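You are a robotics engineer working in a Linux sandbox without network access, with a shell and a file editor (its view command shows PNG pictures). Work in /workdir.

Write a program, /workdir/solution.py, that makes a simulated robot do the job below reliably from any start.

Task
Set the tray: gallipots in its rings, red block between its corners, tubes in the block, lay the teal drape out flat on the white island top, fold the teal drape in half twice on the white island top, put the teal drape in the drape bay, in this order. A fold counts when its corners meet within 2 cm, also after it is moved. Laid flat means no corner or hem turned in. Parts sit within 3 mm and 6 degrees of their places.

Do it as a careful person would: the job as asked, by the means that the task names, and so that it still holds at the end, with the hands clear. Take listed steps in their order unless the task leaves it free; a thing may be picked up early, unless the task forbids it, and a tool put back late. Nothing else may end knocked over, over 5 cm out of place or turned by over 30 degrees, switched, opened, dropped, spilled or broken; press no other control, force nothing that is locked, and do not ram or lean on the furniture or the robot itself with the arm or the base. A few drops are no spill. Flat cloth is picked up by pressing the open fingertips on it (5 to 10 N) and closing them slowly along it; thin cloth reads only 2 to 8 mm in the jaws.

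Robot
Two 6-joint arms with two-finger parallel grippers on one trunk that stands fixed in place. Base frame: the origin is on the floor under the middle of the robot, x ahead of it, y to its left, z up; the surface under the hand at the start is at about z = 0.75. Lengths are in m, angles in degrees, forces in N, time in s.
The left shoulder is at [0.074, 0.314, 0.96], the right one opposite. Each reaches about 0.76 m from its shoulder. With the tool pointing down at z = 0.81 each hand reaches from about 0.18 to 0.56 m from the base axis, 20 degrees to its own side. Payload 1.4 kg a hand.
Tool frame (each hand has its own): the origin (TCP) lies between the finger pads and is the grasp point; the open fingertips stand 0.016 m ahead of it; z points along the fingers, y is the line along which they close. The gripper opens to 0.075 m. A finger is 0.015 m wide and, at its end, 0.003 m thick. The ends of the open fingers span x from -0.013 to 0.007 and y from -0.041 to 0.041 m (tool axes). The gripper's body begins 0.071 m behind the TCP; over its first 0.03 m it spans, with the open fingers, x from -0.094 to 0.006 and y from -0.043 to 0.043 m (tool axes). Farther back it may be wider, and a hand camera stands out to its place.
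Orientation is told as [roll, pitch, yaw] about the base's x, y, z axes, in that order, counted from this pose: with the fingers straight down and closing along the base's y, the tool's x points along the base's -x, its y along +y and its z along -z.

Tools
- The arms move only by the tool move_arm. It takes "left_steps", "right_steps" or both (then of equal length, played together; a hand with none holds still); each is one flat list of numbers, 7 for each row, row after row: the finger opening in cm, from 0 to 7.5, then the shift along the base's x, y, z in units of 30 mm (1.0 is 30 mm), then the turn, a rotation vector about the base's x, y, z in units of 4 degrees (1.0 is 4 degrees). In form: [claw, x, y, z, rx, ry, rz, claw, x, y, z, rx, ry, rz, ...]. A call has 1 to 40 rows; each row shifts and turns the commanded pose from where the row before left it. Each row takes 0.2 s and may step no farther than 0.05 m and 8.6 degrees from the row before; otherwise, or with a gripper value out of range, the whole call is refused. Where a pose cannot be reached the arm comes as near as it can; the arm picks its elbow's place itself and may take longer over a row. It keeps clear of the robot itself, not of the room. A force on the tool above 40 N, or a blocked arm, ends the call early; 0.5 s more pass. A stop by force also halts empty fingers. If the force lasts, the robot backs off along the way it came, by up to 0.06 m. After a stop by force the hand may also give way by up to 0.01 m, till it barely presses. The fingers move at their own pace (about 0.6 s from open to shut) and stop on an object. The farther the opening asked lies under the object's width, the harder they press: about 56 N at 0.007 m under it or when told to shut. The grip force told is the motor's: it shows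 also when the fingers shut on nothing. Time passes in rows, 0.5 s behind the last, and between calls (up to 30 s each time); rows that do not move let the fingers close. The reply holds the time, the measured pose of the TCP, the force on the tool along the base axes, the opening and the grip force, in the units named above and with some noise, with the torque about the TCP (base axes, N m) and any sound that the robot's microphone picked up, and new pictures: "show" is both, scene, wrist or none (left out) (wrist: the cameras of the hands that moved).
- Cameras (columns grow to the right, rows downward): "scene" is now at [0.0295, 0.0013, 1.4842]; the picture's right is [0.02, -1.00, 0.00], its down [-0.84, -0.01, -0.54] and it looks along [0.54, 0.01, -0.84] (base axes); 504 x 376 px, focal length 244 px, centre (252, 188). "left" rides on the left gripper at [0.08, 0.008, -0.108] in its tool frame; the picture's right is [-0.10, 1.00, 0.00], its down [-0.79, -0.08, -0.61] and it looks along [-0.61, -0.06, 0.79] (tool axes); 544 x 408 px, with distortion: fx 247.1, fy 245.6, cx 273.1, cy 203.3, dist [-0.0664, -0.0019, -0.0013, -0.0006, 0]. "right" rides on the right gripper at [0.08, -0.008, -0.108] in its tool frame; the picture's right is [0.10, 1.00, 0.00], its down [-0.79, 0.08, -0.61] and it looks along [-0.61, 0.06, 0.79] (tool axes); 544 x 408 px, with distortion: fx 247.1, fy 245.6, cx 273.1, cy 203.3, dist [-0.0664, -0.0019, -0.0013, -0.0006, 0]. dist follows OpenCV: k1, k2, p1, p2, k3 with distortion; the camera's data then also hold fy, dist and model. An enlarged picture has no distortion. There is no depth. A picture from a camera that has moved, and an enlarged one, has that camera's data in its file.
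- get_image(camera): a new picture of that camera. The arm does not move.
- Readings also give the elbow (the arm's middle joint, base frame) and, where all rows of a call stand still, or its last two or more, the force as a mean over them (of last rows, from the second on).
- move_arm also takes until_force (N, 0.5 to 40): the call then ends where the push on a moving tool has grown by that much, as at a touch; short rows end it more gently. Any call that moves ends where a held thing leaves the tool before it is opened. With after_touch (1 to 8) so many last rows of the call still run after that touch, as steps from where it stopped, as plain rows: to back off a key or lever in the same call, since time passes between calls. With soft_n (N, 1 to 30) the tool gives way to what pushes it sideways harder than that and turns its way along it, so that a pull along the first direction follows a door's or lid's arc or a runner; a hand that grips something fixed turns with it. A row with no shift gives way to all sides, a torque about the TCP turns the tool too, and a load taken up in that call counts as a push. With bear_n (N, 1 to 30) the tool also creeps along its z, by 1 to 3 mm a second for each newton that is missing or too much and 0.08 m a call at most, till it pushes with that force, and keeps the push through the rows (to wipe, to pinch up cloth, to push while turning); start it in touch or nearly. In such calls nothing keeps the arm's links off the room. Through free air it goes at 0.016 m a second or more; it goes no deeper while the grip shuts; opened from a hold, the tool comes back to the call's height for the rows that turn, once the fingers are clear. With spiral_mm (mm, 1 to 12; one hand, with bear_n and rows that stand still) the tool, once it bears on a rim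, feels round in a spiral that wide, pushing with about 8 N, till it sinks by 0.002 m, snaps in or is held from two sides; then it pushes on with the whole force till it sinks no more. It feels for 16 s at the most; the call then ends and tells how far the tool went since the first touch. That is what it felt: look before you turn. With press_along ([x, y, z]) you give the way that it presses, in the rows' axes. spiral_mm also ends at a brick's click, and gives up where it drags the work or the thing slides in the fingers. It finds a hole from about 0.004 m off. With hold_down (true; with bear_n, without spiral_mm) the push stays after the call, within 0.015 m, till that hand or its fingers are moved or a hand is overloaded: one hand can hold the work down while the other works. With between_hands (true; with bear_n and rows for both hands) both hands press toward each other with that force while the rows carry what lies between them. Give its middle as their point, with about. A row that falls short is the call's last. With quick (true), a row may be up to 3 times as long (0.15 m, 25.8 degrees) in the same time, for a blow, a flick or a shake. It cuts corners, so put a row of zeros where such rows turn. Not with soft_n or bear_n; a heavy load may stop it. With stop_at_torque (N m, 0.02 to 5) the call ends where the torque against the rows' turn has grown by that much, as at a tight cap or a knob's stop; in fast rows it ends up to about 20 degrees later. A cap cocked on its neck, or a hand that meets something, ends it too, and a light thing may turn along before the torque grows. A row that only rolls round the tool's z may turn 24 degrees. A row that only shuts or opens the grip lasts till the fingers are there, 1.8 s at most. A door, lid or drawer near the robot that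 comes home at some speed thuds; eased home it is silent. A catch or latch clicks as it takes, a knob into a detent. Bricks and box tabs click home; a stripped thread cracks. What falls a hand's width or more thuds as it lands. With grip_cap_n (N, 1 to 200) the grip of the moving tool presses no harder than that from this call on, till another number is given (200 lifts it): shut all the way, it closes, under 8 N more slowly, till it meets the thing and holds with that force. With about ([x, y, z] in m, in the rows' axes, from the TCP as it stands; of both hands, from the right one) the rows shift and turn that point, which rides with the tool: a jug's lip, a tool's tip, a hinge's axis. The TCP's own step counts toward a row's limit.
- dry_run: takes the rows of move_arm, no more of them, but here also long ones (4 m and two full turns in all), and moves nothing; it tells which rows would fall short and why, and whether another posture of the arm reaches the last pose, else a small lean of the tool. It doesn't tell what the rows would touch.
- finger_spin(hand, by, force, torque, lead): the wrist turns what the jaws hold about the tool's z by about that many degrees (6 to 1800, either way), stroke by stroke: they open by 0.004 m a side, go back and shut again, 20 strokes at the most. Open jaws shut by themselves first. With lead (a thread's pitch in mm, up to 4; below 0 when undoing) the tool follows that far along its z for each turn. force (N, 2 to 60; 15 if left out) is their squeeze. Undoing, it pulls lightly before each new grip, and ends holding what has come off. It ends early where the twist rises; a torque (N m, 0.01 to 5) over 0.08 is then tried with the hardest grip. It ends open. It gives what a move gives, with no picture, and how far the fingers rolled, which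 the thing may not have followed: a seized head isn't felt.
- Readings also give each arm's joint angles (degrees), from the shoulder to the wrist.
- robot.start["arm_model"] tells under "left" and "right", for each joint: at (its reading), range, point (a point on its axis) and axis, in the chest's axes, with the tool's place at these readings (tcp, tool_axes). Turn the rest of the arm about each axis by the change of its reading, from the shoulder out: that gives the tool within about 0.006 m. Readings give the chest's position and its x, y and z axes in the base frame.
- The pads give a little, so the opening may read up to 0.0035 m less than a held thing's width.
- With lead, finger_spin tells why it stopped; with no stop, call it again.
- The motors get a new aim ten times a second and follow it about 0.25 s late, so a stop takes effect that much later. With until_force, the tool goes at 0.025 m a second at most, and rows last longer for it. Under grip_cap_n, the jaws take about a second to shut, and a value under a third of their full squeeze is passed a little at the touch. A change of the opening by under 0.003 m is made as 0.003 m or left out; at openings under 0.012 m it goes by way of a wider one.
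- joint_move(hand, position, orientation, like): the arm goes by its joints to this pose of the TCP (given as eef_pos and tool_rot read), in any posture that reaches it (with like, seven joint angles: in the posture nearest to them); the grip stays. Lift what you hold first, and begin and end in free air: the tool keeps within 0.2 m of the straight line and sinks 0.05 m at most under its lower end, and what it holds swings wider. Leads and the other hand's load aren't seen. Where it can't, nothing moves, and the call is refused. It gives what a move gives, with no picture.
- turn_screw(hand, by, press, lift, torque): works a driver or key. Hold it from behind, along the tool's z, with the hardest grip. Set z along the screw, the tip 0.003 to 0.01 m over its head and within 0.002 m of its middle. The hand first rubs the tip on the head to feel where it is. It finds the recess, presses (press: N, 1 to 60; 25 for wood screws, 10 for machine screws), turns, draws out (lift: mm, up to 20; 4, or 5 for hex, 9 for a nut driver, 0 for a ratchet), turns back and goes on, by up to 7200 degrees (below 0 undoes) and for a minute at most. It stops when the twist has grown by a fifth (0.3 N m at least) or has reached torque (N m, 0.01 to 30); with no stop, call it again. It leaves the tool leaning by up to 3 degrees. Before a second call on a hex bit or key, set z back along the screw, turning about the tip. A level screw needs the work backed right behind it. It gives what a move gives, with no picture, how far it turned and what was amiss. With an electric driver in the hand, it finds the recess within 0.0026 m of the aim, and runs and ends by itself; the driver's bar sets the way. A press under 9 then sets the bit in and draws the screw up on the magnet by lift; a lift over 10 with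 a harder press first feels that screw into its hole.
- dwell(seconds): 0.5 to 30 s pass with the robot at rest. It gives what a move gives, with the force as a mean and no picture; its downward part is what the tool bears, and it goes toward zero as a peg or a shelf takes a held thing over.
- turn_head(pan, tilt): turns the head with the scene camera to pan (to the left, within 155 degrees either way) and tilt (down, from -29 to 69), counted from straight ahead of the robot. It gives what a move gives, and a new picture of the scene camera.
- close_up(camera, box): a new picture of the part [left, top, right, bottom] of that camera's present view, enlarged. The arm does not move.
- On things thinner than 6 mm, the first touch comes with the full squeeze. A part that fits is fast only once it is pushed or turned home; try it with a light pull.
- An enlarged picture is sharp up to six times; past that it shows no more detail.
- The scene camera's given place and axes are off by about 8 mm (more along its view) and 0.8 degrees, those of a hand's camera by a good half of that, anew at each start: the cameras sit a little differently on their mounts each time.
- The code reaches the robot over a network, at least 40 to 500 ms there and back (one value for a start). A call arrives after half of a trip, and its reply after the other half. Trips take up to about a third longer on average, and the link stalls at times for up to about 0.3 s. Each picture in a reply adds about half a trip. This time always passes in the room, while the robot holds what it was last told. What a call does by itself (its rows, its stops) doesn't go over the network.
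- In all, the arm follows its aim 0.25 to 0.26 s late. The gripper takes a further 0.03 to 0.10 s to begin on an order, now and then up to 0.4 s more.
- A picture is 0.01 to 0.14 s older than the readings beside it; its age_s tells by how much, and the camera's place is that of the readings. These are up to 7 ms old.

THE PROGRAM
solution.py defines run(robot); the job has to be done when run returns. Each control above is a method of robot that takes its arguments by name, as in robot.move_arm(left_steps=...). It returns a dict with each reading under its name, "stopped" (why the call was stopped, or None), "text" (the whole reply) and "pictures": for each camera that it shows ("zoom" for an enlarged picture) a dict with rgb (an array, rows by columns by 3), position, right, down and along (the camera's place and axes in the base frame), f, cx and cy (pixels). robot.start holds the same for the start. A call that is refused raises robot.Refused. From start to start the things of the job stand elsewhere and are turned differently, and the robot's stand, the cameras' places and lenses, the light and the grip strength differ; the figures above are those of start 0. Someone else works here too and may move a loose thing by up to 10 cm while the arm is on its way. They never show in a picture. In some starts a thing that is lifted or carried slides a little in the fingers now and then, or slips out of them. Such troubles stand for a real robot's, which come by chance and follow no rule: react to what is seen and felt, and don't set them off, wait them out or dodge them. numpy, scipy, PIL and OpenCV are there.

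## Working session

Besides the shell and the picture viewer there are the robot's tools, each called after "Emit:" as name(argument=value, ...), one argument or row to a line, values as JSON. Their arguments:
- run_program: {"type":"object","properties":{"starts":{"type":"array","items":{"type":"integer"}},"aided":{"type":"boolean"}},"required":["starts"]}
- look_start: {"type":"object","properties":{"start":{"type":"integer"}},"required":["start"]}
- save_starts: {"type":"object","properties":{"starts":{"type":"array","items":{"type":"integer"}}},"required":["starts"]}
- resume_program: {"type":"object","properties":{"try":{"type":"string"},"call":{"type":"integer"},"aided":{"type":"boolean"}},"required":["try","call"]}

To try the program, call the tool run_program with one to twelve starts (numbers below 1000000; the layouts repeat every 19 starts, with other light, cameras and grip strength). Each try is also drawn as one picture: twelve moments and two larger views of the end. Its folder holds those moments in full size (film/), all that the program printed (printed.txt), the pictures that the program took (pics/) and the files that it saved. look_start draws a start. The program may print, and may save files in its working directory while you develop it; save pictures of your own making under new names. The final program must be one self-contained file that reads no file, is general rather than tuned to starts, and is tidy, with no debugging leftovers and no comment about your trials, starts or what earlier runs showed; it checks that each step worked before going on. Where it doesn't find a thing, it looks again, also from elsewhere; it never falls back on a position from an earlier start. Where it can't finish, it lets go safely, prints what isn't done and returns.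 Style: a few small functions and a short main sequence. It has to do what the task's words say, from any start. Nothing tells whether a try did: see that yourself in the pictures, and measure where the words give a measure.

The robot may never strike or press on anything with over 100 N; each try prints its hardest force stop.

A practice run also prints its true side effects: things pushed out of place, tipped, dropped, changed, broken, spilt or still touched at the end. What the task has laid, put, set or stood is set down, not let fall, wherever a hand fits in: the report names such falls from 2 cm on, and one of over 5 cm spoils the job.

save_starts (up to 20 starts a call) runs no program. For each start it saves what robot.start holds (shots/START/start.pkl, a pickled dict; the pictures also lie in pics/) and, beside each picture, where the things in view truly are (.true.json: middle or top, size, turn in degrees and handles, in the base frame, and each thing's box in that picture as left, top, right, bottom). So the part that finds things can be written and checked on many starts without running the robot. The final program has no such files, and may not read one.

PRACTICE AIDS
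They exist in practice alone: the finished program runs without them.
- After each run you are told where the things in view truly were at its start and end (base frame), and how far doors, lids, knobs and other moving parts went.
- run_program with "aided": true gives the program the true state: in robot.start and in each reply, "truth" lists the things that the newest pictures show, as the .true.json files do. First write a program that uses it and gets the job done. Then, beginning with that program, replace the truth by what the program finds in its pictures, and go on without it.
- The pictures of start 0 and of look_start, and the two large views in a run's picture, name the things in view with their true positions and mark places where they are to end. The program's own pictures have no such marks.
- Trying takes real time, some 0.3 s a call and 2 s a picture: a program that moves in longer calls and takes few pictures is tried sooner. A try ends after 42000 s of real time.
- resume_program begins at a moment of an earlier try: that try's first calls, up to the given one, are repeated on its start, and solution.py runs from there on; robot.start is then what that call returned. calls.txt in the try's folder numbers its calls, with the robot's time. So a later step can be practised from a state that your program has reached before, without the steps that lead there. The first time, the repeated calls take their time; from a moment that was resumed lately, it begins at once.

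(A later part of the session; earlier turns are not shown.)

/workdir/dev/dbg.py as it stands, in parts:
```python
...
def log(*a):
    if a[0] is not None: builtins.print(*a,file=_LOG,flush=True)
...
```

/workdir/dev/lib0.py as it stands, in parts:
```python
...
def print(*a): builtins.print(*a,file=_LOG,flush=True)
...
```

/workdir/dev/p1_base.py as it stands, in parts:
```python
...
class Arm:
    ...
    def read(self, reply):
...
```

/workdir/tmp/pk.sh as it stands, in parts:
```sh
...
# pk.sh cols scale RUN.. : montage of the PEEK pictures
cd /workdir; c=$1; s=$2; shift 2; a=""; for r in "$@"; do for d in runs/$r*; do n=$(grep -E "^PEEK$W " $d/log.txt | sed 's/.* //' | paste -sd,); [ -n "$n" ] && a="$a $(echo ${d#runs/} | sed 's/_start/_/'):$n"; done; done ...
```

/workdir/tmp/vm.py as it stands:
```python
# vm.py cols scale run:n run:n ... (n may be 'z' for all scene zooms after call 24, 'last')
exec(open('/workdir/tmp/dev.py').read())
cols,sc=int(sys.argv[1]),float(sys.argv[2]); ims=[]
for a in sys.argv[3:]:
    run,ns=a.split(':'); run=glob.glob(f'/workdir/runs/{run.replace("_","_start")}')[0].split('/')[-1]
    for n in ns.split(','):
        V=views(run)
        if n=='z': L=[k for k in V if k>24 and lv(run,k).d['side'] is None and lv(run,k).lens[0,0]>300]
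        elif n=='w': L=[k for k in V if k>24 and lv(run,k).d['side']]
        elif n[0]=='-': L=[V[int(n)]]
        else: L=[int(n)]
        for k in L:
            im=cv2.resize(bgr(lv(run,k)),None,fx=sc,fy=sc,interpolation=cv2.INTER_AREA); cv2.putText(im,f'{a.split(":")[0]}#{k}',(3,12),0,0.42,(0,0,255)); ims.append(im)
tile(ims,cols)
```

```bash
cd /workdir && cat > tmp/g.py <<'E'
import sys,glob,re
parts=sys.argv[2] if len(sys.argv)>2 else '01'
for d in sorted(glob.glob(f'/workdir/runs/{sys.argv[1]}*'),key=lambda s:int(s.split('start')[1])):
    T=re.split(r'DUMP part\d',open(d+'/log.txt').read())
    for k in map(int,parts):
        if k>=len(T): continue
        o=[]
        for l in T[k].split('\n'):
            m=re.match(r'NOTE +(true-est|sink|sits|width|key SLIPPED)(.*)',l)
            if m: o.append(dict(zip(('true-est','sink','sits','width','key SLIPPED'),('e','S','OK','w','!')))[m[1]]+re.sub(r' +',' ',m[2].replace('[ ','[').replace(' tilt ','t').strip())[:34 if m[1]!='key SLIPPED' else 0])
        print(d.split('start')[1],k,' '.join(o[:int(sys.argv[3]) if len(sys.argv)>3 else 8]))
E
python3 tmp/g.py 095; cat dev/p2_calib.py
```

```text
20 0 w0.0409 lean 0.0 J3 118.0 e[0.3 -0.5 -0. ]t0 e[-1.2 -0.8 0.7]t1 S[-1.3 0.5 -0.3] S[0.3 0.2 -0.8] e[-0.4 0.3 0.3]t0 OK[0.1 -0.5 -0.3 -1.8 -0.2 0.1]
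20 1 w0.0407 lean 0.0 J3 131.0 e[-0.1 -1.6 -0.1]t0 e[-1.7 -0.9 1. ]t1 S[-0.7 0.8 1. ] S[0.8 -0. -0.3] e[0.1 0.2 0.4]t0 OK[-0.4 -0.4 -0.4 -1. 1.2 0.4]
21 0 w0.0408 lean 0.0 J3 108.0 e[0.4 0.4 -1. ]t0 e[-0.9 0.3 0.6]t1 S[-0.9 0.9 0.5] S[0.8 -0.4 -0. ] e[0. 0.2 0.5]t0 OK[0.7 -0.4 -0.5 -1.7 -0.5 0.4]
21 1 w0.0408 lean 0.0 J3 130.0 e[-1.4 -0.4 0.2]t0 e[-1.8 0.3 0.8]t2 S[-0.6 -0.2 3. ] e[-2.4 0.1 0.9]t7 e[-2.5 -0.2 2.1]t6 S[-1. -0.2 1.5] S[-0.2 -0.5 -0.1]
23 0 w0.0396 lean 0.0 J3 130.0 ! w0.0398 lean 0.0 J3 90.0 e[-0.1 -0.5 -0.8]t0 e[ 7.8 -0.3 -12. ]t70 S[3.4 -1.4 11.2] e[-3.7 4.4 -28.9]t88 e[-5.9 6.2 -9.2]t88
25 0 w0.0407 lean 0.0 J3 110.0 e[-0.2 -0.2 -0. ]t1 e[-0.9 -0.2 1.4]t2 S[-0.9 0.8 0.2] S[-0.8 -0.7 -0.6] e[-0.5 0.4 0.4]t0 OK[-0.8 -0.6 -0.4 -1.5 -0.4 0.3]
25 1 w0.0407 lean 0.0 J3 90.0 e[-0.3 -0.5 -0.3]t0 e[-1. -0.3 1.1]t1 S[-0.5 -0. 1. ] S[1. -0.5 0.8] e[-0.2 0.2 0.5]t0 OK[0.9 -0.4 -0.5 -0.9 0.5 0.5]
26 0 ! w0.0406 lean 0.0 J3 90.0 e[-0.7 0.2 1. ]t1 e[-1.8 -0. 2.2]t1 S[-1.4 0.1 1.6] S[-0.1 0. -0.4] e[-1.8 1.1 3. ]t10 OK[0.5 -1.3 -0. -2.9 7.4 1.3]
29 0 w0.0403 lean 0.0 J3 125.0 e[-0.7 -0.6 0.4]t1 e[-0.4 -0.1 0.5]t2 S[-0.2 0.7 1.6] S[-1. -0.1 0.4] e[-0.5 0.9 0.4]t0 OK[0.2 -0.1 -0.4 -2.2 -0.9 0.7]
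29 1 w0.04 lean 20.0 J3 121.0 e[-1.9 -0.4 0.9]t1 e[-3. 0.2 1.1]t2 S[-0.6 0.4 2.8] S[1.7 0.1 -0.4] e[-2.8 -0. 1.1]t3 OK[1.5 -0.2 -0.1 -1.6 0.5 -0.9]
30 0 w0.0406 lean 0.0 J3 110.0 e[0.4 -0.7 -0.8]t2 e[-0.8 0.1 0.9]t2 S[-1.2 0.4 -0.4] S[0.5 0.1 -0.8] e[-0.3 0.9 0.1]t0 OK[-0. -1.1 -0.1 -2.1 -0. -1. ]
30 1 w0.04 lean 0.0 J3 131.0 e[-1.2 0.2 0.6]t1 e[-0.8 -0.1 1.1]t2 S[-1.4 0.4 1.2] S[-1.3 0.3 0.1] e[-2.4 1.3 3.5]t10 OK[1. -1.5 -0.5 -4.5 6.7 -0.7] w0.0552 lean 0.0 J3 130.0
32 0 w0.0403 lean 0.0 J3 107.0 e[-0.7 0.5 0.2]t0 e[-1.7 -0.6 1.6]t2 S[-2. 0.3 1.2] S[-0.8 -0.4 -0.5] e[-0.9 0.5 0.5]t0 OK[-0.4 -0.7 -0.5 -1.7 0. -0.4]
32 1 w0.0408 lean 0.0 J3 128.0 e[-0.8 -0.5 0.1]t0 e[-1.5 -0.1 1.6]t2 S[-1.4 0.4 2.1] S[-0.7 0.4 0. ] e[-2. 0.3 2.9]t10 OK[0.7 -0.5 0.1 -0.6 8.4 -0.2] w0.0408 lean 0.0 J3 131.0
33 0 w0.041 lean 0.0 J3 133.0 e[-0.2 -0.8 -0.5]t1 e[-1.1 -0.5 1.4]t2 S[-0.7 0. 0.7] S[-0.4 0.3 0.1] e[-0.8 0.3 0.5]t0 OK[-0.5 -0.5 -0.4 -1.3 -0.1 0.3]
33 1 w0.0406 lean 0.0 J3 111.0 e[-0.6 0.3 0.3]t0 e[-0.9 -0.1 0.5]t2 S[-1. 0.8 2.5] S[-0.5 0.7 1.1] e[-3.4 1. 3.8]t10 OK[2.1 -0.2 -0.8 3. 4.2 -1.5]
34 0 w0.0405 lean 0.0 J3 136.0 e[-0.6 0. 0.3]t1 e[-1.7 0.4 1.3]t2 S[-1.9 0.9 2.2] S[-0.5 0.5 -1. ] e[-0.2 0. 0.7]t0 OK[-0.1 -0.2 -0.7 -1.5 -0.4 -1. ]
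34 1 w0.0409 lean 0.0 J3 117.0 e[-0.2 -0. -0.4]t1 e[-0.8 -0.3 0.9]t1 S[-1. 0.5 -0.2] S[-0.4 0.2 -0.4] e[0.2 0.4 -0. ]t0 OK[-0.5 0.4 0. -1.8 0.3 -0.7]
35 0 w0.04 lean 0.0 J3 134.0 e[-0.1 -0.3 -0.1]t1 e[-0.8 -0.2 1. ]t2 S[-0.4 0.9 1.1] S[0.7 0.4 -0.1] e[0. 0. 0.]t0 OK[-0.3 -0.2 -0. -2. 0.5 0.4]
35 1 w0.0394 lean 0.0 J3 104.0 e[-0.9 -0.1 0.9]t0 e[-0.8 -0.1 1.8]t1 S[-2.2 1. 2.5] S[-1.4 0.4 0.5] e[-2. 0.7 2.9]t10 OK[0.7 -1. 0.1 -0.2 6.7 -0.9] w0.0394 lean 0.0 J3 129.0
36 0 ! w0.0408 lean 0.0 J3 116.0 e[-0.4 -0.1 0.3]t1 e[-0.8 0.4 1.8]t2 S[-0.7 0.2 0.3] S[0.6 0. 0.1] e[-0.8 0.5 0.4]t0 OK[-0.5 -0.7 -0.4 -2.3 -0.3 1. ]
36 1 w0.0399 lean 0.0 J3 130.0 e[-1. 0. 1.]t0 e[-1.6 -0.2 2.5]t1 S[-2.2 0.6 1.6] S[-2.3 0.8 0.6] e[-3.5 0.6 3.5]t11 OK[1.2 0.2 -0.5 2. 6.4 -1.4] !

# ---------------------------------------------------------------- outlines and shapes

def colours(view, blur=0.7):
    return cv2.split(cv2.GaussianBlur(view.rgb, (0, 0), blur))


def grown(mask, pixels):
    return cv2.dilate(mask.astype(np.uint8), np.ones((3, 3)), iterations=int(pixels)) > 0


def blobs(mask, least=10):
    """The connected parts of a mask, largest first."""
    count, labels, stats, _ = cv2.connectedComponentsWithStats(mask.astype(np.uint8))
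    areas = stats[1:, cv2.CC_STAT_AREA]
    return [labels == index + 1 for index in np.argsort(-areas)[:40] if areas[index] >= least]


def pixels_of(mask):
    return np.argwhere(mask)[:, ::-1]


def outline(view, mask, shade):
    """Pixels round a mask, each moved to where the shade rises most steeply outwards."""
    contours = cv2.findContours(mask.astype(np.uint8), cv2.RETR_LIST, cv2.CHAIN_APPROX_NONE)[0]
    pixels = np.vstack([contour[:, 0] for contour in contours if len(contour) > 10] + [np.zeros((0, 2), int)])
    if not len(pixels):
        return pixels
    pixels = pixels[::1 + len(pixels) // 1500]
    soft = cv2.GaussianBlur(mask.astype(np.float32), (0, 0), 1.2)
    slope = np.stack([cv2.Sobel(soft, -1, 1, 0), cv2.Sobel(soft, -1, 0, 1)], axis=-1)
    out = -unit(slope[pixels[:, 1], pixels[:, 0]] + 1e-6)
    steps = np.arange(-2.5, 4.1, 0.25)
    profile = sample(shade, pixels[:, None] + out[:, None] * steps[:, None])
    rise = profile[:, 4:] - profile[:, :-4]
    best, top = rise.argmax(1), rise.max(1)
    weight = np.maximum(rise - 0.6 * top[:, None], 0) * (np.abs(np.arange(rise.shape[1]) - best[:, None]) < 7)
    pixels = pixels + out * (weight @ steps[2:-2] / (weight.sum(1) + 1e-9))[:, None]
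    return pixels[(top > 6) & (best > 0) & (best < rise.shape[1] - 1) & view.shows(pixels)]


def box_distance(x, y, half_x, half_y):
    dx, dy = np.abs(x) - half_x, np.abs(y) - half_y
    return np.hypot(np.maximum(dx, 0), np.maximum(dy, 0)) + np.minimum(np.maximum(dx, dy), 0)


def robust_fit(misses, start, sizes, scales):
    """Least squares that heeds outliers less and less."""
    for scale in scales:
        fit = least_squares(misses, start, loss="cauchy", f_scale=scale, x_scale=sizes, max_nfev=30)
        start = fit.x
    return fit


# ---------------------------------------------------------------- the tray's blue marks

# The tray's frame lies on its floor, in the middle of the row of marks, x towards the drape bay.
RINGS = np.array([[0, 0.0894, 0], [0, 0.0194, 0]])
CORNERS = np.array([0, -0.0738, 0])
MARK_HEIGHT = 0.006
BAY = np.array([0.186, 0, 0])
TRAY_RIM = np.array([[-0.057, 0.13, 0.016], [-0.057, -0.13, 0.016], [0.313, -0.13, 0.016], [0.313, 0.13, 0.016]])


def marks_distance(points):
    """Distance of tray points from the rings and corners, which both widen towards their tops."""
    x, y, z = points.T
    flare = 0.0016 * np.maximum(0, 2 * z / MARK_HEIGHT - 1)
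    radius = np.minimum(*[np.hypot(x, y - ring[1]) for ring in RINGS])
    x, y = np.abs(x) - 0.0199, np.abs(y - CORNERS[1]) - 0.0341
    wall, leg = (0.0031 - flare) / 2, 0.00665
    return np.minimum.reduce([np.maximum(radius - 0.0249, 0.0208 + flare - radius),
                              box_distance(x + wall, y + leg, wall, leg), box_distance(x + leg, y + wall, leg, wall)])


def marks_misses(camera, rays):
    """How far rays from a camera, posed in the tray's frame, are from grazing the marks."""
    rays = rays @ camera[:3, :3].T
    return np.min([marks_distance(meet_level(camera[:3, 3], rays, z)) for z in np.linspace(0, MARK_HEIGHT, 5)], axis=0)


def blue_mask(view):
    red, green, blue = colours(view)
    blueness = (blue - red) / (blue + red + 8)
    sure = (blueness > 0.28) & (blue > green * 1.15) & (blue - red > 20)
    maybe = ((blueness > 0.17) & (blue > green * 1.05)) | (red < 22)
    return cv2.morphologyEx((maybe & grown(sure, max(3, view.lens[0, 0] / 60))).astype(np.uint8),
                            cv2.MORPH_CLOSE, np.ones((3, 3))) > 0


def tray_frame(place):
    return frame(level(place, FLOOR), turn(UP * place[2]))


def grid_of(xs, ys, z):
    return np.stack([*np.meshgrid(xs, ys, indexing="ij"), np.full((len(xs), len(ys)), z)], axis=-1)


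def search_tray(view):
    """Where a whole picture shows the marks, as x, y and turn, or None."""
    red, _, blue = colours(view, 0.5)
    grid = grid_of(np.arange(0.1, 0.75, 0.002), np.arange(-0.5, 0.65, 0.002), FLOOR + MARK_HEIGHT / 2)
    blueness = view.sample(np.clip((blue - red) / (blue + red + 30), 0, 0.3), grid)
    patch = grid_of(np.arange(-35, 36) * 0.002, np.arange(-70, 71) * 0.002, 0.0)
    best = (0.45, None)
    for yaw in np.radians(np.arange(-30, 31, 3)):
        marks = marks_distance(patch.reshape(-1, 3) @ turn(UP * yaw)).reshape(patch.shape[:2]) < 0.0005
        match = cv2.matchTemplate(blueness, cv2.GaussianBlur(marks.astype(np.float32), (0, 0), 1.3),
                                  cv2.TM_CCOEFF_NORMED)
        row, column = np.unravel_index(match.argmax(), match.shape)
        if match.max() > best[0]:
            best = (match.max(), np.r_[grid[row + 35, column + 70, :2], yaw])
    return best[1]


def sight_marks(view, tray, doubt=0.06, hidden=None):
    """The camera's pose in the tray's frame and the covariance of that finding, or None."""
    pixels = outline(view, blue_mask(view), view.rgb[..., 0] * 0.8 + view.rgb[..., 1] * 0.2)
    if hidden is not None:
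        pixels = pixels[~hidden[tuple(np.round(pixels).astype(int).T[::-1])]]
    guess, rays = np.linalg.inv(tray) @ view.pose, view.local_rays(pixels)
    points = meet_level(guess[:3, 3], rays @ guess[:3, :3].T, 0.003)
    near = marks_distance(points) < doubt + 0.005
    rays, points = rays[near], points[near][::1 + near.sum() // 100]
    if len(rays) < 120:
        return None

    def camera(twist):
        return frame(twist[:3], turn(twist[3:])) @ guess

    def misses(twist, skip, stiffness):
        pose = camera(twist)
        return np.r_[marks_misses(pose, rays[::skip]) * guess[2, 3] / pose[2, 3], twist[2:] * [4, 1, 1, 1] * stiffness]

    def mismatch(twist):
        return np.clip(marks_distance(points @ turn(twist[3:]).T + twist[:3]), 0, 0.006).sum()
    shifts, starts = np.arange(-doubt, doubt + 1e-6, 0.005), []
    for start in sorted((np.array([x, y, 0, 0, 0, yaw * doubt]) for x in shifts for y in shifts for yaw in (-1.2, 0, 1.2)),
                        key=mismatch):
        if len(starts) < 3 and all(np.linalg.norm((start - other)[:2]) > 0.012 for other in starts):
            starts.append(start)
    sizes = [0.002] * 3 + [0.02] * 3
    rough = min((robust_fit(lambda twist: misses(twist, 4, 0.002 / doubt), start, sizes, [0.006, 0.002])
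                 for start in starts), key=lambda fit: fit.cost)
    fit = robust_fit(lambda twist: misses(twist, 1, 0.0003 / doubt), rough.x, sizes, [0.001, 0.0004])
    blur = max(0.0007, 0.8 * np.linalg.norm(guess[:3, 3]) / view.lens[0, 0])
    if np.percentile(np.abs(fit.fun), 70) > blur or np.linalg.norm(fit.x[3:]) > 0.17 or abs(fit.x[2]) > 0.03:
        return None
    return camera(fit.x), np.linalg.inv(fit.jac.T @ fit.jac + 1e-9 * np.eye(6)) * 0.0008 ** 2


def sight_fingertips(view, arm):
    """Rays to the two open fingertips in the camera's axes, or None."""
    shade, tips = cv2.GaussianBlur(view.rgb.max(2), (0, 0), 0.7), []
    for column, row in view.project(placed(arm.pose, FINGERTIPS)).astype(int):
        part = cv2.resize(shade[row - 35:row + 45, column - 30:column + 30], None, fx=4, fy=4,
                          interpolation=cv2.INTER_CUBIC)
        dark, bright = np.percentile(part[-40:], 15), np.median(part[:60])
        finger = [blob for blob in blobs(part < dark + 0.4 * (bright - dark)) if blob[-1].any()]
        if bright < 2 * dark or not finger:
            return None
        columns, rows = pixels_of(finger[0]).T
        tips.append([column - 30.4 + columns[rows < rows.min() + 8].mean() / 4, row - 35.4 + rows.min() / 4])
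    return unit(view.local_rays(tips))


FINGERTIPS = np.array([[0.003, 0.0392, 0.0155], [0.003, -0.0392, 0.0155]])
ARM_DOUBT = np.r_[np.radians([0.6, 0.6, 0.8, 3, 3, 3]), [0.005] * 3, np.radians([0.45] * 3)]
HEAD_DOUBT = np.r_[0.006, 0.006, 0.012, np.radians([0.8] * 3)]
SIGHT_DOUBT = np.r_[[0.001] * 3, np.radians([0.2] * 3)]


def calibrate(rig, place, sightings, fingertips):
    """Finds the tray's place and the errors of arms and cameras that agree with all sightings."""
    owners = {rig.left: slice(3, 15), rig.right: slice(15, 27), None: slice(27, 33)}
    doubts = np.r_[ARM_DOUBT, ARM_DOUBT, HEAD_DOUBT]
    weights = [np.linalg.cholesky(np.linalg.inv(spread + np.diag(SIGHT_DOUBT ** 2))).T for *_, spread in sightings]

    def misses(values):
        found = [values[3:] / doubts]
        for (arm, view, camera, _), weight in zip(sightings, weights):
            twist = np.linalg.inv(tray_frame(values)) @ view.correct(view.told, values[owners[arm]])
            found.append(weight @ gap(np.eye(4), twist @ np.linalg.inv(camera)))
        for arm, on_tool, rays in fingertips:
            mount = values[owners[arm]][6:]
            expected = placed(np.linalg.inv(shifted(on_tool, mount[:3], mount[3:])), FINGERTIPS)
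            found.append(np.ravel(unit(expected) - rays) / 0.003)
        return np.concatenate(found)
    values = least_squares(misses, np.r_[place, np.zeros(30)], loss="soft_l1", f_scale=2, x_scale=0.01).x
    for arm in rig.arms:
        arm.offsets, arm.mount = np.split(values[owners[arm]], 2)
    rig.head_errors = values[owners[None]]
    rig.scene.refresh()
    return tray_frame(values)


def rest_pose(arm):
    side = np.sign(arm.points[0, 1])
    return hand_pose([0.17, side * 0.53, 0.94], side * 50)


def viewing_pose(point, yaw, lean, distance):
    """A hand pose from which the camera sees the point above the fingertips."""
    pose = hand_pose(point, yaw, lean)
    eye, sight = np.array([0.08, 0, -0.108]), unit(np.array([-0.22, 0, 0.97]))
    return shifted(pose, -pose[:3, :3] @ (eye + sight * distance))


def head_views(rig):
    """Whole pictures from the head, first towards the middle of the work and then round about."""
    for pan, tilt in ((-6, 58), (-30, 55), (20, 55), (0, 45)):
        rig.scene = rig.view(rig.call("turn_head", pan=pan, tilt=tilt)["pictures"]["scene"])
        yield rig.scene


def get_bearings(rig):
    """Finds the tray, and learns from its marks how the cameras and the hands really stand."""
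    rig.travel({arm: rest_pose(arm) for arm in rig.arms})
    place = next((place for place in map(search_tray, head_views(rig)) if place is not None), None)
    if place is None:
        raise Failed("the tray's marks were not found")
    tray, sightings, fingertips = tray_frame(place), [], []
    view = rig.zoom(placed(tray, [[-0.04, 0.14, 0], [0.04, -0.14, 0]]))
    seen = sight_marks(view, tray, 0.015)
    if not seen:
        raise Failed("the tray's marks were not made out")
    sightings.append((None, view, *seen))
    for arm in rig.arms:
        wanted, middle = len(sightings) + 4, arm.bearing(tray[:3, 3]) * 0.7
        for yaw, lean, distance in ((-40, 10, 0.24), (0, 0, 0.18), (40, 15, 0.22), (0, 28, 0.2),
                                    (-20, 20, 0.26), (20, 10, 0.26)):
            poses = (viewing_pose(placed(tray, [0, -0.002 * more, 0]), middle + yaw, lean + more, distance)
                     for more in range(0, 36, 4))
            pose = next((pose for pose in poses if arm.reaches(pose)), None)
            if pose is None:
                continue
            rig.travel({arm: pose})
            view = rig.look(arm)
            seen, tips = sight_marks(view, tray), sight_fingertips(view, arm)
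            if seen:
                sightings.append((arm, view, *seen))
            if tips is not None:
                fingertips.append((arm, np.linalg.inv(arm.told) @ view.told, tips))
            if len(sightings) == wanted:
                break
        if len(sightings) < wanted - 2:
            raise Failed(f"the {arm.side} hand's camera did not find the tray's marks")
        rig.travel({arm: rest_pose(arm)})
    return calibrate(rig, place, sightings, fingertips)
```

```bash
cd /workdir && python3 tmp/g.py 095 2 12 | grep -v "2 $"; for s in 20 25 29 32 33 34 35; do echo $s $(grep -E "DUMP part" runs/095_start$s/log.txt | sed 's/.* //' | tr '\n' ' ') $(awk '/DUMP part2/,/DUMP part4/' runs/095_start$s/log.txt | grep -E "NOTE (sink|sits)" | sed 's/NOTE //; s/  */ /g' | tr '\n' ' '); done; grep -E "NOTE|^#.*move_arm" runs/095_start23/log.txt | awk '/NOTE survey/{f=1} f' | sed 's/err.*F\[/F[/' | cut -c1-130 | head -48
```

```text
20 2 w0.0599 lean 5.0 J3 97.0 e[-1.2 -0.3 1.1]t1 e[-1.4 0.3 0.4]t2 S[-0.5 -0.7 2.1] S[0.6 -0.5 0.6] e[-0.7 -0.5 0.4]t0 OK[-0.6 -0.5 -0.4 -0.3 0. 0.3]
25 2 w0.0598 lean 10.0 J3 81.0 e[-0.7 -0.1 -0.1]t0 e[-1.3 -0.1 0.9]t1 S[0.5 0.9 0.9] S[0.1 0. 0.1] e[-0.2 0.4 0.3]t0 OK[-0.1 0.6 -0.3 -0.3 0.1 0.4]
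29 2 w0.0598 lean 0.0 J3 65.0 e[-1.6 0. 0.4]t3 e[-0.4 -0.3 0.7]t1 S[-0.7 0.8 1.6] S[-0.8 0.9 -0.6] e[-0.7 -0.5 0.1]t0 OK[-0.6 0.5 -0.1 -0.3 0.6 -0.7]
32 2 w0.0598 lean 0.0 J3 82.0 e[-1.4 0.8 0.7]t0 e[-0.8 -0.1 0.3]t2 S[0.3 0.8 1.8] S[-0.1 0. 0.9] e[0.6 0.5 -0.1]t0 OK[-0.9 0.6 0.1 -0.6 0.5 -0.6]
33 2 w0.0598 lean 0.0 J3 72.0 e[-0.8 -0.3 0.1]t1 e[-0.7 -0.2 0.1]t2 S[-0.5 0.4 1.1] S[-0.1 -0.1 0.9] e[-0.6 0. -0.1]t0 OK[0.4 -1. 0.1 -1.3 2.2 -1.1]
34 2 w0.0598 lean 5.0 J3 100.0 e[-0.9 -0.7 -0.1]t1 e[-0.8 -0.3 0.7]t2 S[-0.5 0.6 1.4] S[-0.4 0.6 0.5] e[0.1 -0.3 -0.1]t0 OK[-0.4 0.3 0.1 -0.4 0.4 -0.6]
35 2 w0.0599 lean 0.0 J3 80.0 e[-1.1 -0.7 1. ]t1 e[-0.5 -0. 0. ]t2 S[-0.8 0.9 2.7] S[-0.5 0.4 1.6] e[0.3 0.1 0. ]t0 OK[-0.5 0.9 -0. -0.6 0.4 -0.6]
20 51 81 110 142 184 sink [-1.5 1.7 -0.3] sink [-2.2 1.8 0.3] sits [-0.1 0. 0.5 5.6 2.5 2.7] sink [-1. 1.7 -1.4] sink [-2.1 1.3 0. ] sits [ 0.9 0. 0.5 4.7 2.7 -0.4]
25 59 91 118 148 192 sink [-2.2 0.7 -1.1] sink [-1.9 1.1 0.6] sits [ 1. -0.1 0.7 6.2 5.5 -0.3] sink [-1.8 0.6 -0.3] sink [-1.3 0.1 0.5] sits [ 0. -0.4 0.3 6.2 2.6 -0. ]
29 56 87 120 153 189 sink [-0.4 0.6 -0.5] sink [-0.9 0.8 0.2] sits [ 0.2 -0.8 0.7 8.4 4.4 -0.8] sink [-1. 1.1 -2.3] sink [-1.2 0.7 0.9] sits [0.3 0.2 0.6 2.8 3.5 1.8]
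32 55 120 148 203 233 sink [-1.8 0.8 -0.5] sink [-1.6 1.4 0.4] sits [-0.5 -0.7 0.6 8.5 2.2 0.4] sink [-0.9 0.4 -1.2] sink [-0.5 0.5 0.4] sits [-0.3 -0.7 0.7 6.4 1.4 -1.2]
33 57 89 117 149 186 sink [-1.1 2.6 -1. ] sink [-1.2 2.3 -0.2] sits [-0.2 -0.5 0.5 8.6 0.6 0.3] sink [-1.5 1.5 -1.5] sink [-1. 1.8 -0.1] sits [ 0.3 -0.6 0.3 6.2 1.9 -2. ]
34 57 92 118 149 191 sink [ 0.2 0.2 -1. ] sink [-0.9 1.1 2. ] sits [ 0.1 0. 0.6 5.3 3.8 -0.3] sink [-1.1 1.1 0.3] sink [-0.8 1.3 -0.4] sits [ 0.9 -0.1 0.3 4.7 3. 0.3]
35 53 129 160 194 239 sink [-1.2 0.9 0.2] sink [-1.1 1. 0.4] sits [-0.2 -0.3 0.3 7.9 2.8 1.6] sink [-1.1 0.8 -0. ] sink [-1. 0.4 0.7] sits [ 0.3 -0.2 0.4 6.1 2.6 -1. ]
NOTE survey [2, 1, 2]
#24 move_arm t=53.9 cpu=1.1 | l n=9 at [0.305  0.3099 0.8668] F[-0.4  1.4  1.7] w=0.0619 g=0.0 
NOTE see gallipot 25 [30] [300.2 314.4 754. ]
#26 move_arm t=55.8 | l n=5 at [0.2996 0.3141 0.8152] F[-1.5 -0.3  1.2] w=0.0619 g=0.0 
NOTE see gallipot 27 [47] [301.6 314.2 748.1]
#28 move_arm t=57.5 | l n=4 at [0.3014 0.3144 0.7751] F[0.8 1.8 2.4] w=0.0619 g=0.0 
NOTE see gallipot 29 [36] [299.5 313.  751.2]
#30 move_arm t=59.8 | l n=1 at [0.2998 0.3146 0.773 ] F[0.8 0.  1.4] w=0.0396 g=18.9 {'grip_cap_n': 20}
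NOTE width 0.0396 lean 0.0 J3 130.0
#31 move_arm t=61.5 | l n=5 at [0.299  0.3126 0.8198] F[-0.1  1.2 -3.9] w=0.0396 g=18.8 
#32 move_arm t=64.6 | l n=9 at [0.3531 0.1561 0.8201] F[-2.7  0.5  0.5] w=0.0144 g=0.1  stopped in row 9 (left hand): the held thi
NOTE key SLIPPED the gallipot is not in the fingers
#33 move_arm t=65.6 | l n=1 at [0.3534 0.156  0.8202] F[0.1 0.4 0.7] w=0.0281 g=0.1 
#34 move_arm t=66.8 | l n=3 at [0.3541 0.1559 0.8738] F[-0.1  0.4 -1.7] w=0.0281 g=0.1 
#35 move_arm t=70.1 | l n=13 at [0.1703 0.53   0.9391] F[ 1.5  0.5 -1.2] w=0.0281 g=0.0 
NOTE survey [1, 1, 2]
#38 move_arm t=75.3 cpu=1.2 | l n=11 at [0.4359 0.3343 0.8668] F[-5.7  0.3  0.5] w=0.0619 g=0.1 
NOTE see gallipot 39 [43] [434.2 337.2 748.3]
#40 move_arm t=77.2 | l n=5 at [0.4356 0.3364 0.8105] F[ 0.7 -1.   0.9] w=0.0619 g=0.1 
NOTE see gallipot 41 [47] [434.8 337.9 748.5]
#42 move_arm t=78.8 | l n=3 at [0.4351 0.3373 0.7758] F[ 1.3 -0.5  2.3] w=0.0619 g=0.1 
NOTE see gallipot 43 [38] [434.2 337.7 749. ]
#44 move_arm t=81.1 | l n=1 at [0.4343 0.3373 0.7736] F[-0.3 -0.7  0.8] w=0.0398 g=18.5 {'grip_cap_n': 20}
NOTE width 0.0398 lean 0.0 J3 90.0
#45 move_arm t=82.7 | l n=5 at [0.4345 0.3381 0.8173] F[ 0.4  0.4 -2.6] w=0.0398 g=19.1 
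#46 move_arm t=85.3 | l n=10 at [0.3533 0.1526 0.8233] F[ 3.8 -0.3 -0.9] w=0.0396 g=17.5 
NOTE place 47 [-0.7  0.9 -0.5]
NOTE part [32] [ 1.4  0.7  2.8  0.1 -0.6  0. ]
NOTE    true-est [-0.1 -0.5 -0.8] tilt 0
#49 move_arm t=87.3 | l n=3 at [0.3641 0.1374 0.8054] F[-2.  -0.9  3.9] w=0.0396 g=16.9 
#50 move_arm t=88.2 | l n=1 at [0.3631 0.1404 0.7995] F[ 2.4 -4.   2.9] w=0.0396 g=16.2 
#51 move_arm t=89.0 | l n=1 at [0.3635 0.1403 0.7985] F[-1.5 -2.4  3.8] w=0.0396 g=16.7 
#52 move_arm t=89.8 | l n=1 at [0.3641 0.1404 0.7981] F[ 0.6 -2.6  4.7] w=0.0396 g=17.3 
#53 move_arm t=90.5 | l n=1 at [0.3666 0.1407 0.797 ] F[ 0.9 -3.2  4.8] w=0.0396 g=16.6 
#54 move_arm t=91.5 | l n=1 at [0.368  0.1408 0.7956] F[-0.4 -2.8  5.2] w=0.0396 g=16.8 
#55 move_arm t=92.2 | l n=1 at [0.3693 0.1419 0.795 ] F[ 1.8 -3.9  4.8] w=0.0396 g=16.5 
#56 move_arm t=93.0 | l n=1 at [0.3706 0.1424 0.7939] F[ 0.4 -3.4  6.1] w=0.0396 g=16.1 
#57 move_arm t=93.8 | l n=1 at [0.3709 0.1429 0.794 ] F[ 1.5 -4.8  4.9] w=0.0396 g=16.5 
#58 move_arm t=94.7 | l n=1 at [0.3711 0.1489 0.7902] F[ 1.7 -2.9  4.7] w=0.0396 g=15.9 
#59 move_arm t=95.4 | l n=1 at [0.3711 0.1485 0.7901] F[ 2.8 -1.9  4.7] w=0.0396 g=16.6 
#60 move_arm t=96.2 | l n=1 at [0.3713 0.1468 0.7872] F[ 1.6 -2.5  3.8] w=0.0396 g=16.8 
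#61 move_arm t=97.0 | l n=1 at [0.3717 0.1469 0.7859] F[ 1.6 -2.4  3.9] w=0.0396 g=16.1 
#62 move_arm t=97.8 | l n=1 at [0.3716 0.1465 0.7859] F[ 3.8 -2.5  4. ] w=0.0396 g=16.6 
#63 move_arm t=98.6 | l n=1 at [0.3719 0.1462 0.7848] F[ 7.7 -3.2  3.6] w=0.0396 g=16.4 
#64 move_arm t=99.4 | l n=1 at [0.3718 0.1457 0.7846] F[ 7.2 -3.3  3.6] w=0.0396 g=16.7 
#65 move_arm t=100.2 | l n=1 at [0.3719 0.1458 0.7846] F[10.  -4.   4.1] w=0.0396 g=16.4 
#66 move_arm t=101.0 | l n=1 at [0.3717 0.146  0.7844] F[ 6.7 -4.1  2.6] w=0.0396 g=16.6 
#67 move_arm t=101.8 | l n=1 at [0.3714 0.1459 0.7845] F[ 5.7 -2.8  2.6] w=0.0396 g=16.4 
```

```bash
cd /workdir && cat tmp/dev.py; grep -E "NOTE|DUMP" runs/095_start26/log.txt | cut -c1-100 | sed -n '2,5p;20,42p'; ls runs/095_start23/view_0[34]* runs/056_start14/view_0[78]* | sed 's/.*view_//' | tr '\n' ' '; python3 tmp/vm.py 4 0.68 095_23:37,47,48 056_14:78,80,82,84 095_21:97,99,92,76,72
```

```text
import sys,glob,pickle,numpy as np,cv2
np.set_printoptions(precision=4,suppress=True,linewidth=200)
src=''.join(open(f).read() for f in sorted(glob.glob('/workdir/dev/p[0-9]_*.py')))
exec(compile(src,'sol','exec'),globals())
def lv(run,n,true=True):
    d=pickle.load(open(f'/workdir/runs/{run}/view_{n:03d}.pkl','rb'))
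    v=View(d['picture'],lambda c:d['pose'],d.get('cast',np.ones(3))); v.d=d
    return v
def bgr(v): return np.clip(v.rgb[...,::-1],0,255).astype(np.uint8).copy()
def tile(ims,cols,out='/workdir/tmp/m.png'):
    h=max(i.shape[0] for i in ims); w=max(i.shape[1] for i in ims); rows=-(-len(ims)//cols)
    M=np.zeros((rows*h,cols*w,3),np.uint8)
    for k,im in enumerate(ims):
        if im.ndim==2: im=np.dstack([im]*3)
        r,c=divmod(k,cols); M[r*h:r*h+im.shape[0],c*w:c*w+im.shape[1]]=im
    cv2.imwrite(out,M)
def dots(im,px,col=(0,0,255),sc=1,r=0):
    for p in np.reshape(px,(-1,2)):
        q=(p+0.5)*sc-0.5
        if r: cv2.circle(im,(int(round(q[0])),int(round(q[1]))),r,col,1)
        elif 0<=round(q[1])<im.shape[0] and 0<=round(q[0])<im.shape[1]: im[int(round(q[1])),int(round(q[0]))]=col
    return im

def mkarm(d):
    d=dict(obstacles=np.zeros((0,4)))|d
    a=Arm.__new__(Arm); a.__dict__.update(d); return a
def arm_of(v): return mkarm(v.d['state'][0 if v.d['side']=='left' else 1])
def views(run): return sorted(int(f.split('_')[-1][:-4]) for f in glob.glob(f'/workdir/runs/{run}/view_*.pkl'))
NOTE survey [2, 1, 2]
NOTE see gallipot 27 [44] [355.  403.7 750.9]
NOTE see gallipot 29 [44] None
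NOTE key SLIPPED the gallipot is not where it was seen
NOTE sink [-0.1  0.  -0.4]
NOTE place 62 [-1.4  0.3  0.2]
NOTE part [36] [-2.8 -1.7  0.3 -2.7  7.5  1.2]
NOTE    true-est [-1.8  1.1  3. ] tilt 10
NOTE sits [ 0.5 -1.3 -0.  -2.9  7.4  1.3]
NOTE survey [1, 1, 2]
NOTE see gallipot 69 [45] [292.7 450.8 751.2]
NOTE see gallipot 71 [59] [292.8 451.7 750.6]
NOTE see gallipot 73 [32] [291.5 451.5 752.5]
NOTE width 0.0398 lean 0.0 J3 120.0
NOTE place 77 [-1.1  1.6 -0.6]
NOTE part [36] [ 3.1  0.3 -2.   0.4 -0.8  0. ]
NOTE    true-est [-1.5 -0.1  1.2] tilt 0
NOTE creep 39 [ 7.8 -1.  10.7]
NOTE place 119 [-2.2  2.2 -4. ]
NOTE part [48] [-0.6  0.5  9.1  0.1  6.1 -0. ]
NOTE    true-est [-2.6  0.1  2.2] tilt 11
NOTE creep 79 [16.5 -2.3 24.7]
NOTE sink [14.1 -2.6 28.2]
NOTE place 203 [ 1.7 -1.   5. ]
NOTE part [14] [-1.3  0.1  4.5 -0.1 -5.6 -0. ]
NOTE    true-est [ 0.1 -0.7 -0.8] tilt 18
NOTE creep 79 [-16.7   2.2  11.3]
078.pkl 079.pkl 082.pkl 084.pkl 087.pkl 036.pkl 037.pkl 039.pkl 041.pkl 043.pkl 047.pkl 048.pkl Traceback (most recent call last):
  File "/workdir/tmp/vm.py", line 13, in <module>
    im=cv2.resize(bgr(lv(run,k)),None,fx=sc,fy=sc,interpolation=cv2.INTER_AREA); cv2.putText(im,f'{a.split(":")[0]}#{k}',(3,12),0,0.42,(0,0,255)); ims.append(im)
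                      ~~^^^^^^^
  File "<string>", line 6, in lv
FileNotFoundError: [Errno 2] No such file or directory: '/workdir/runs/056_start14/view_080.pkl'
```

View /workdir/tmp/m.png

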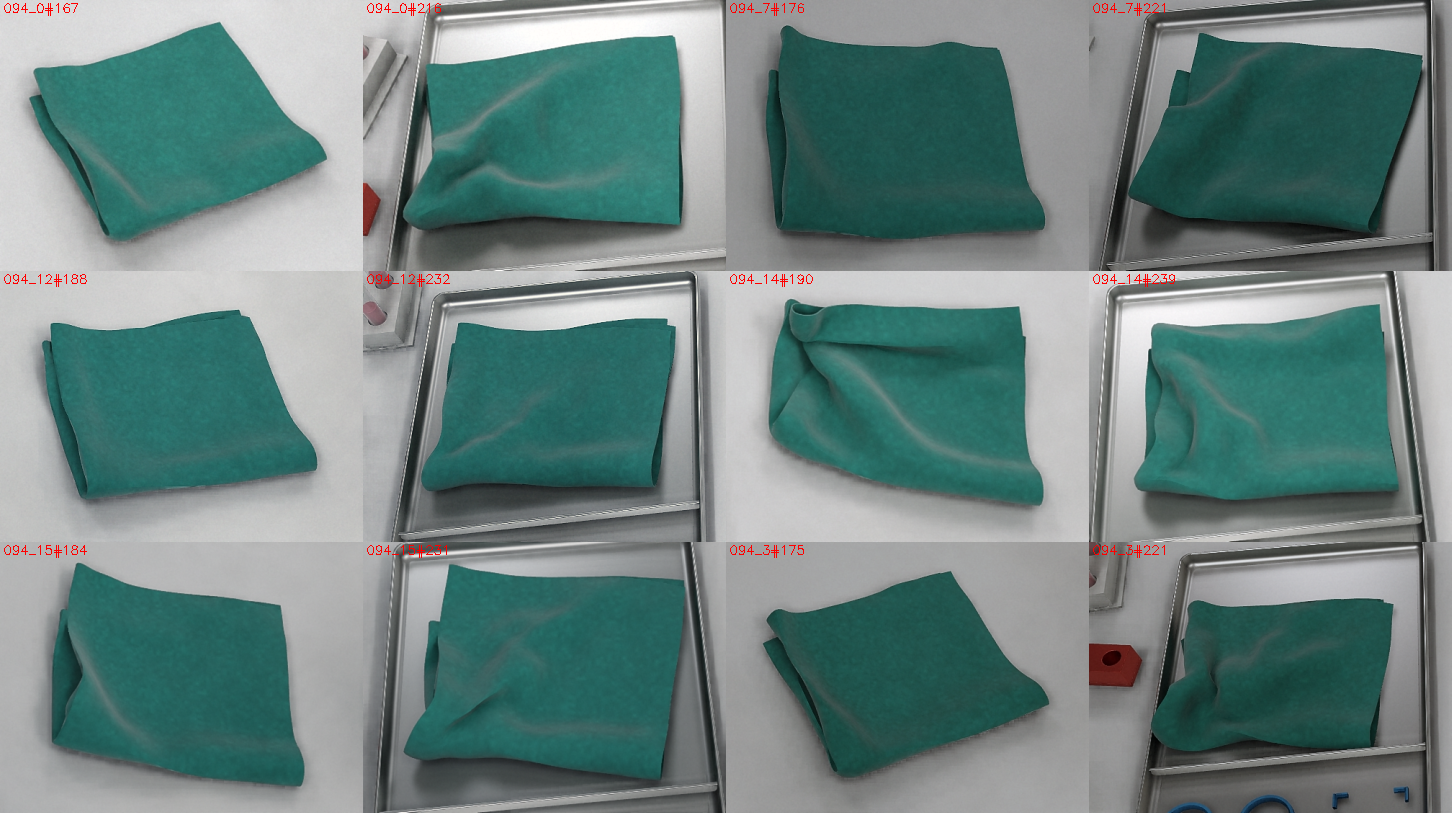

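```bash
cd /workdir && python3 tmp/vm.py 4 0.68 095_23:37,47,48 056_14:78,79,82,84 095_21:97,99,92 095_26:67,29
```

```text
(no output)
```

View /workdir/tmp/m.png

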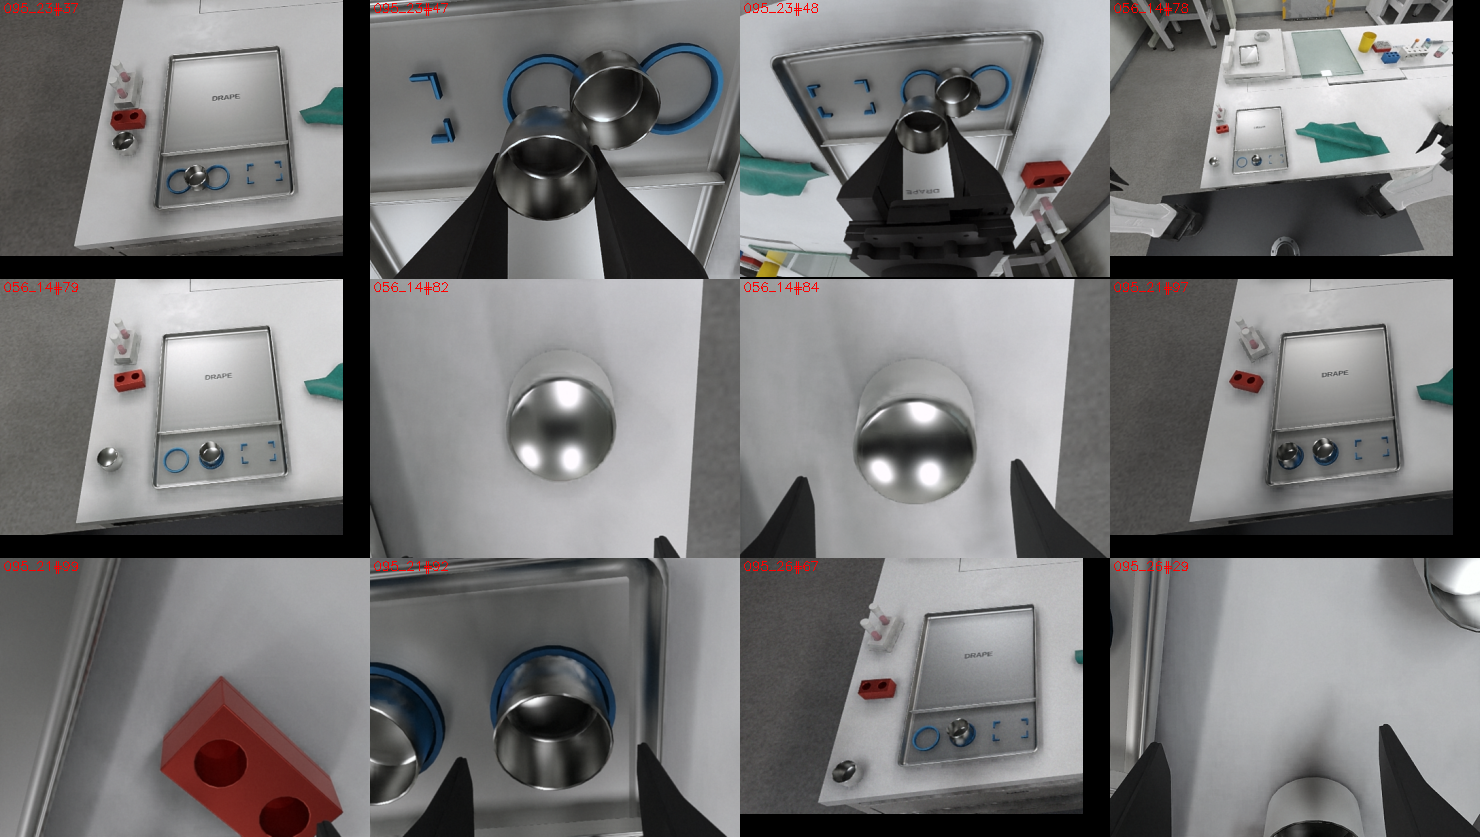

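```bash
cd /workdir
for s in 20 35 29; do echo $s $(grep -E "^PEEKW? |get_image.*right" runs/095_start$s/log.txt | sed -E 's/ get_image.*/R/; s/PEEK/P/; s/ //' | tail -24 | tr '\n' ' '); done; grep -A14 "trace right" runs/095_start29/log.txt | sed 's/\]\[[^F]*F/]F/' | cut -c1-140 | head -10;  grep -A14 "trace right" runs/095_start34/log.txt | sed 's/\]\[[^F]*F/]F/' | cut -c1-140 | head -10; grep -A14 "trace right" runs/095_start20/log.txt | sed 's/\]\[[^F]*F/]F/' | cut -c1-140 | head -10
```

```text
20 #16R #18R #20R #197R P215 #219R #231R #234R #237R P250 P283 #289R PW293 P298 #302R PW306 P311 #315R PW319 #321R P325 #329R PW333 #335R
35 #14R #16R #18R #20R #260R P279 #283R #295R #298R #301R P314 P346 #350R PW354 #356R P363 PW371 #374R #377R #380R P390 P435
29 #16R #18R #20R #202R P221 #225R #237R #240R #243R P256 P292 #296R PW300 P305 #311R PW315 #317R P324 PW332 #335R #338R #341R P352 P397
NOTE trace right -24.0 48 8 [372, -275]
#293 move_arm t=444.0 | r n=16 at [ 0.3683 -0.2705  0.8352] err [-0.2  0.4 -4.8]F[ 0.8 -0.7  4.7] w=0.0747 g=0.1 
#294 move_arm t=445.0 | r n=2 at [ 0.3657 -0.2706  0.7983] err [-2.8  0.2 -3.7]F[-0.5  0.3  3.7] w=0.0747 g=0.0 
#295 move_arm t=447.0 | r n=7 at [ 0.3696 -0.2711  0.7911] err [ 0.9 -0.3  1.2]F[-3.3  0.3 11.1] w=0.0741 g=0.1 
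#296 get_image t=None {'camera': 'right'} taken
NOTE trace corner [-6, -10]
#297 move_arm t=449.1 | r n=12 at [ 0.3648 -0.2305  0.7915] err [-62.5 -31.3  -2.1]F[-0.5  0.3  0.6] w=0.0747 g=0.0  stops so far: 1, the ha
#298 move_arm t=451.3 | r n=7 at [ 0.3822 -0.2499  0.7974] err [-29.7  24.7   6.4]F[-0.4  0.   1.6] w=0.0747 g=0.2  stops so far: 2, the har
#299 move_arm t=453.7 | r n=9 at [ 0.3854 -0.2728  0.7639] err [-1.1  0.3 -5.1]F[2.1 0.3 1.9] w=0.0 g=43.7  stops so far: 2, the hardest at 
NOTE key traced r 0.0
NOTE trace right -18.0 54 2 [384, -327]
#319 move_arm t=527.3 | r n=16 at [ 0.3724 -0.3206  0.8378] err [-2.9  0.5 -4. ]F[-0.2 -1.   3.4] w=0.0751 g=0.0 
#320 move_arm t=528.3 | r n=2 at [ 0.3769 -0.3215  0.805 ] err [ 1.5 -0.4  1.3]F[-2.5 -0.4  3.7] w=0.0751 g=0.0 
#321 move_arm t=530.4 | r n=7 at [ 0.3731 -0.3208  0.7908] err [-2.2  0.3 -1. ]F[-3.7 -0.3  9.9] w=0.0747 g=0.0 
#322 get_image t=None {'camera': 'right'} taken
NOTE trace corner [-5, -6]
#323 move_arm t=533.3 | r n=12 at [ 0.3835 -0.248   0.7932] err [-47.6  -3.1  -0.9]F[ 0.2 -0.9 -0.4] w=0.0751 g=0.1  stops so far: 1, the ha
#324 move_arm t=535.5 | r n=8 at [ 0.4129 -0.3094  0.7914] err [-5.6  9.7 -0.5]F[-3.5  4.2  6.5] w=0.0749 g=0.1  stops so far: 1, the hardes
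#325 move_arm t=537.8 | r n=8 at [ 0.3956 -0.316   0.7638] err [-0.7  2.3 -4.6]F[ 0.9 -0.2  1.4] w=0.0025 g=55.7  stops so far: 1, the harde
NOTE key traced r 0.0025
NOTE trace right -30.0 48 9 [373, -269]
#284 move_arm t=545.8 | r n=16 at [ 0.3715 -0.269   0.8357] err [ 1.3 -2.5 -3.7]F[0.7 0.3 3. ] w=0.0745 g=0.0 
#285 move_arm t=547.1 | r n=2 at [ 0.3732 -0.2682  0.8033] err [ 2.7 -1.6  1.9]F[-0.1 -1.2  3.9] w=0.0745 g=0.1 
#286 move_arm t=549.4 | r n=7 at [ 0.3712 -0.269   0.7955] err [ 0.7 -2.4  6.1]F[-4.7  0.3 16.4] w=0.074 g=0.1 
#287 move_arm t=550.5 | r n=1 at [ 0.3683 -0.2659  0.8006] err [-2.1  0.6 -0.6]F[ 0.2 -0.6 -5.4] w=0.0745 g=0.1 
#288 move_arm t=552.9 | r n=7 at [ 0.378  -0.2712  0.7883] err [ 7.7 -4.5 -0.8]F[-2.5  1.4  8.4] w=0.0743 g=0.1 
#289 get_image t=None {'camera': 'right'} taken
NOTE trace corner [-17, -15]
#290 move_arm t=557.1 | r n=13 at [ 0.4264 -0.205   0.7945] err [ 6.1 -1.8  3.3]F[-1.5 -0.6  1.2] w=0.0745 g=0.1 
#291 move_arm t=559.6 | r n=8 at [ 0.4078 -0.2824  0.7873] err [ 5.8 -5.6 -1.8]F[-0.2  2.   0.2] w=0.0745 g=0.1 
```

```bash
cd /workdir && python3 tmp/vm.py 4 0.68 095_20:283,289,293,335 095_35:346,350,354,356 095_29:292,296,300,317
```

```text
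(no output)
```

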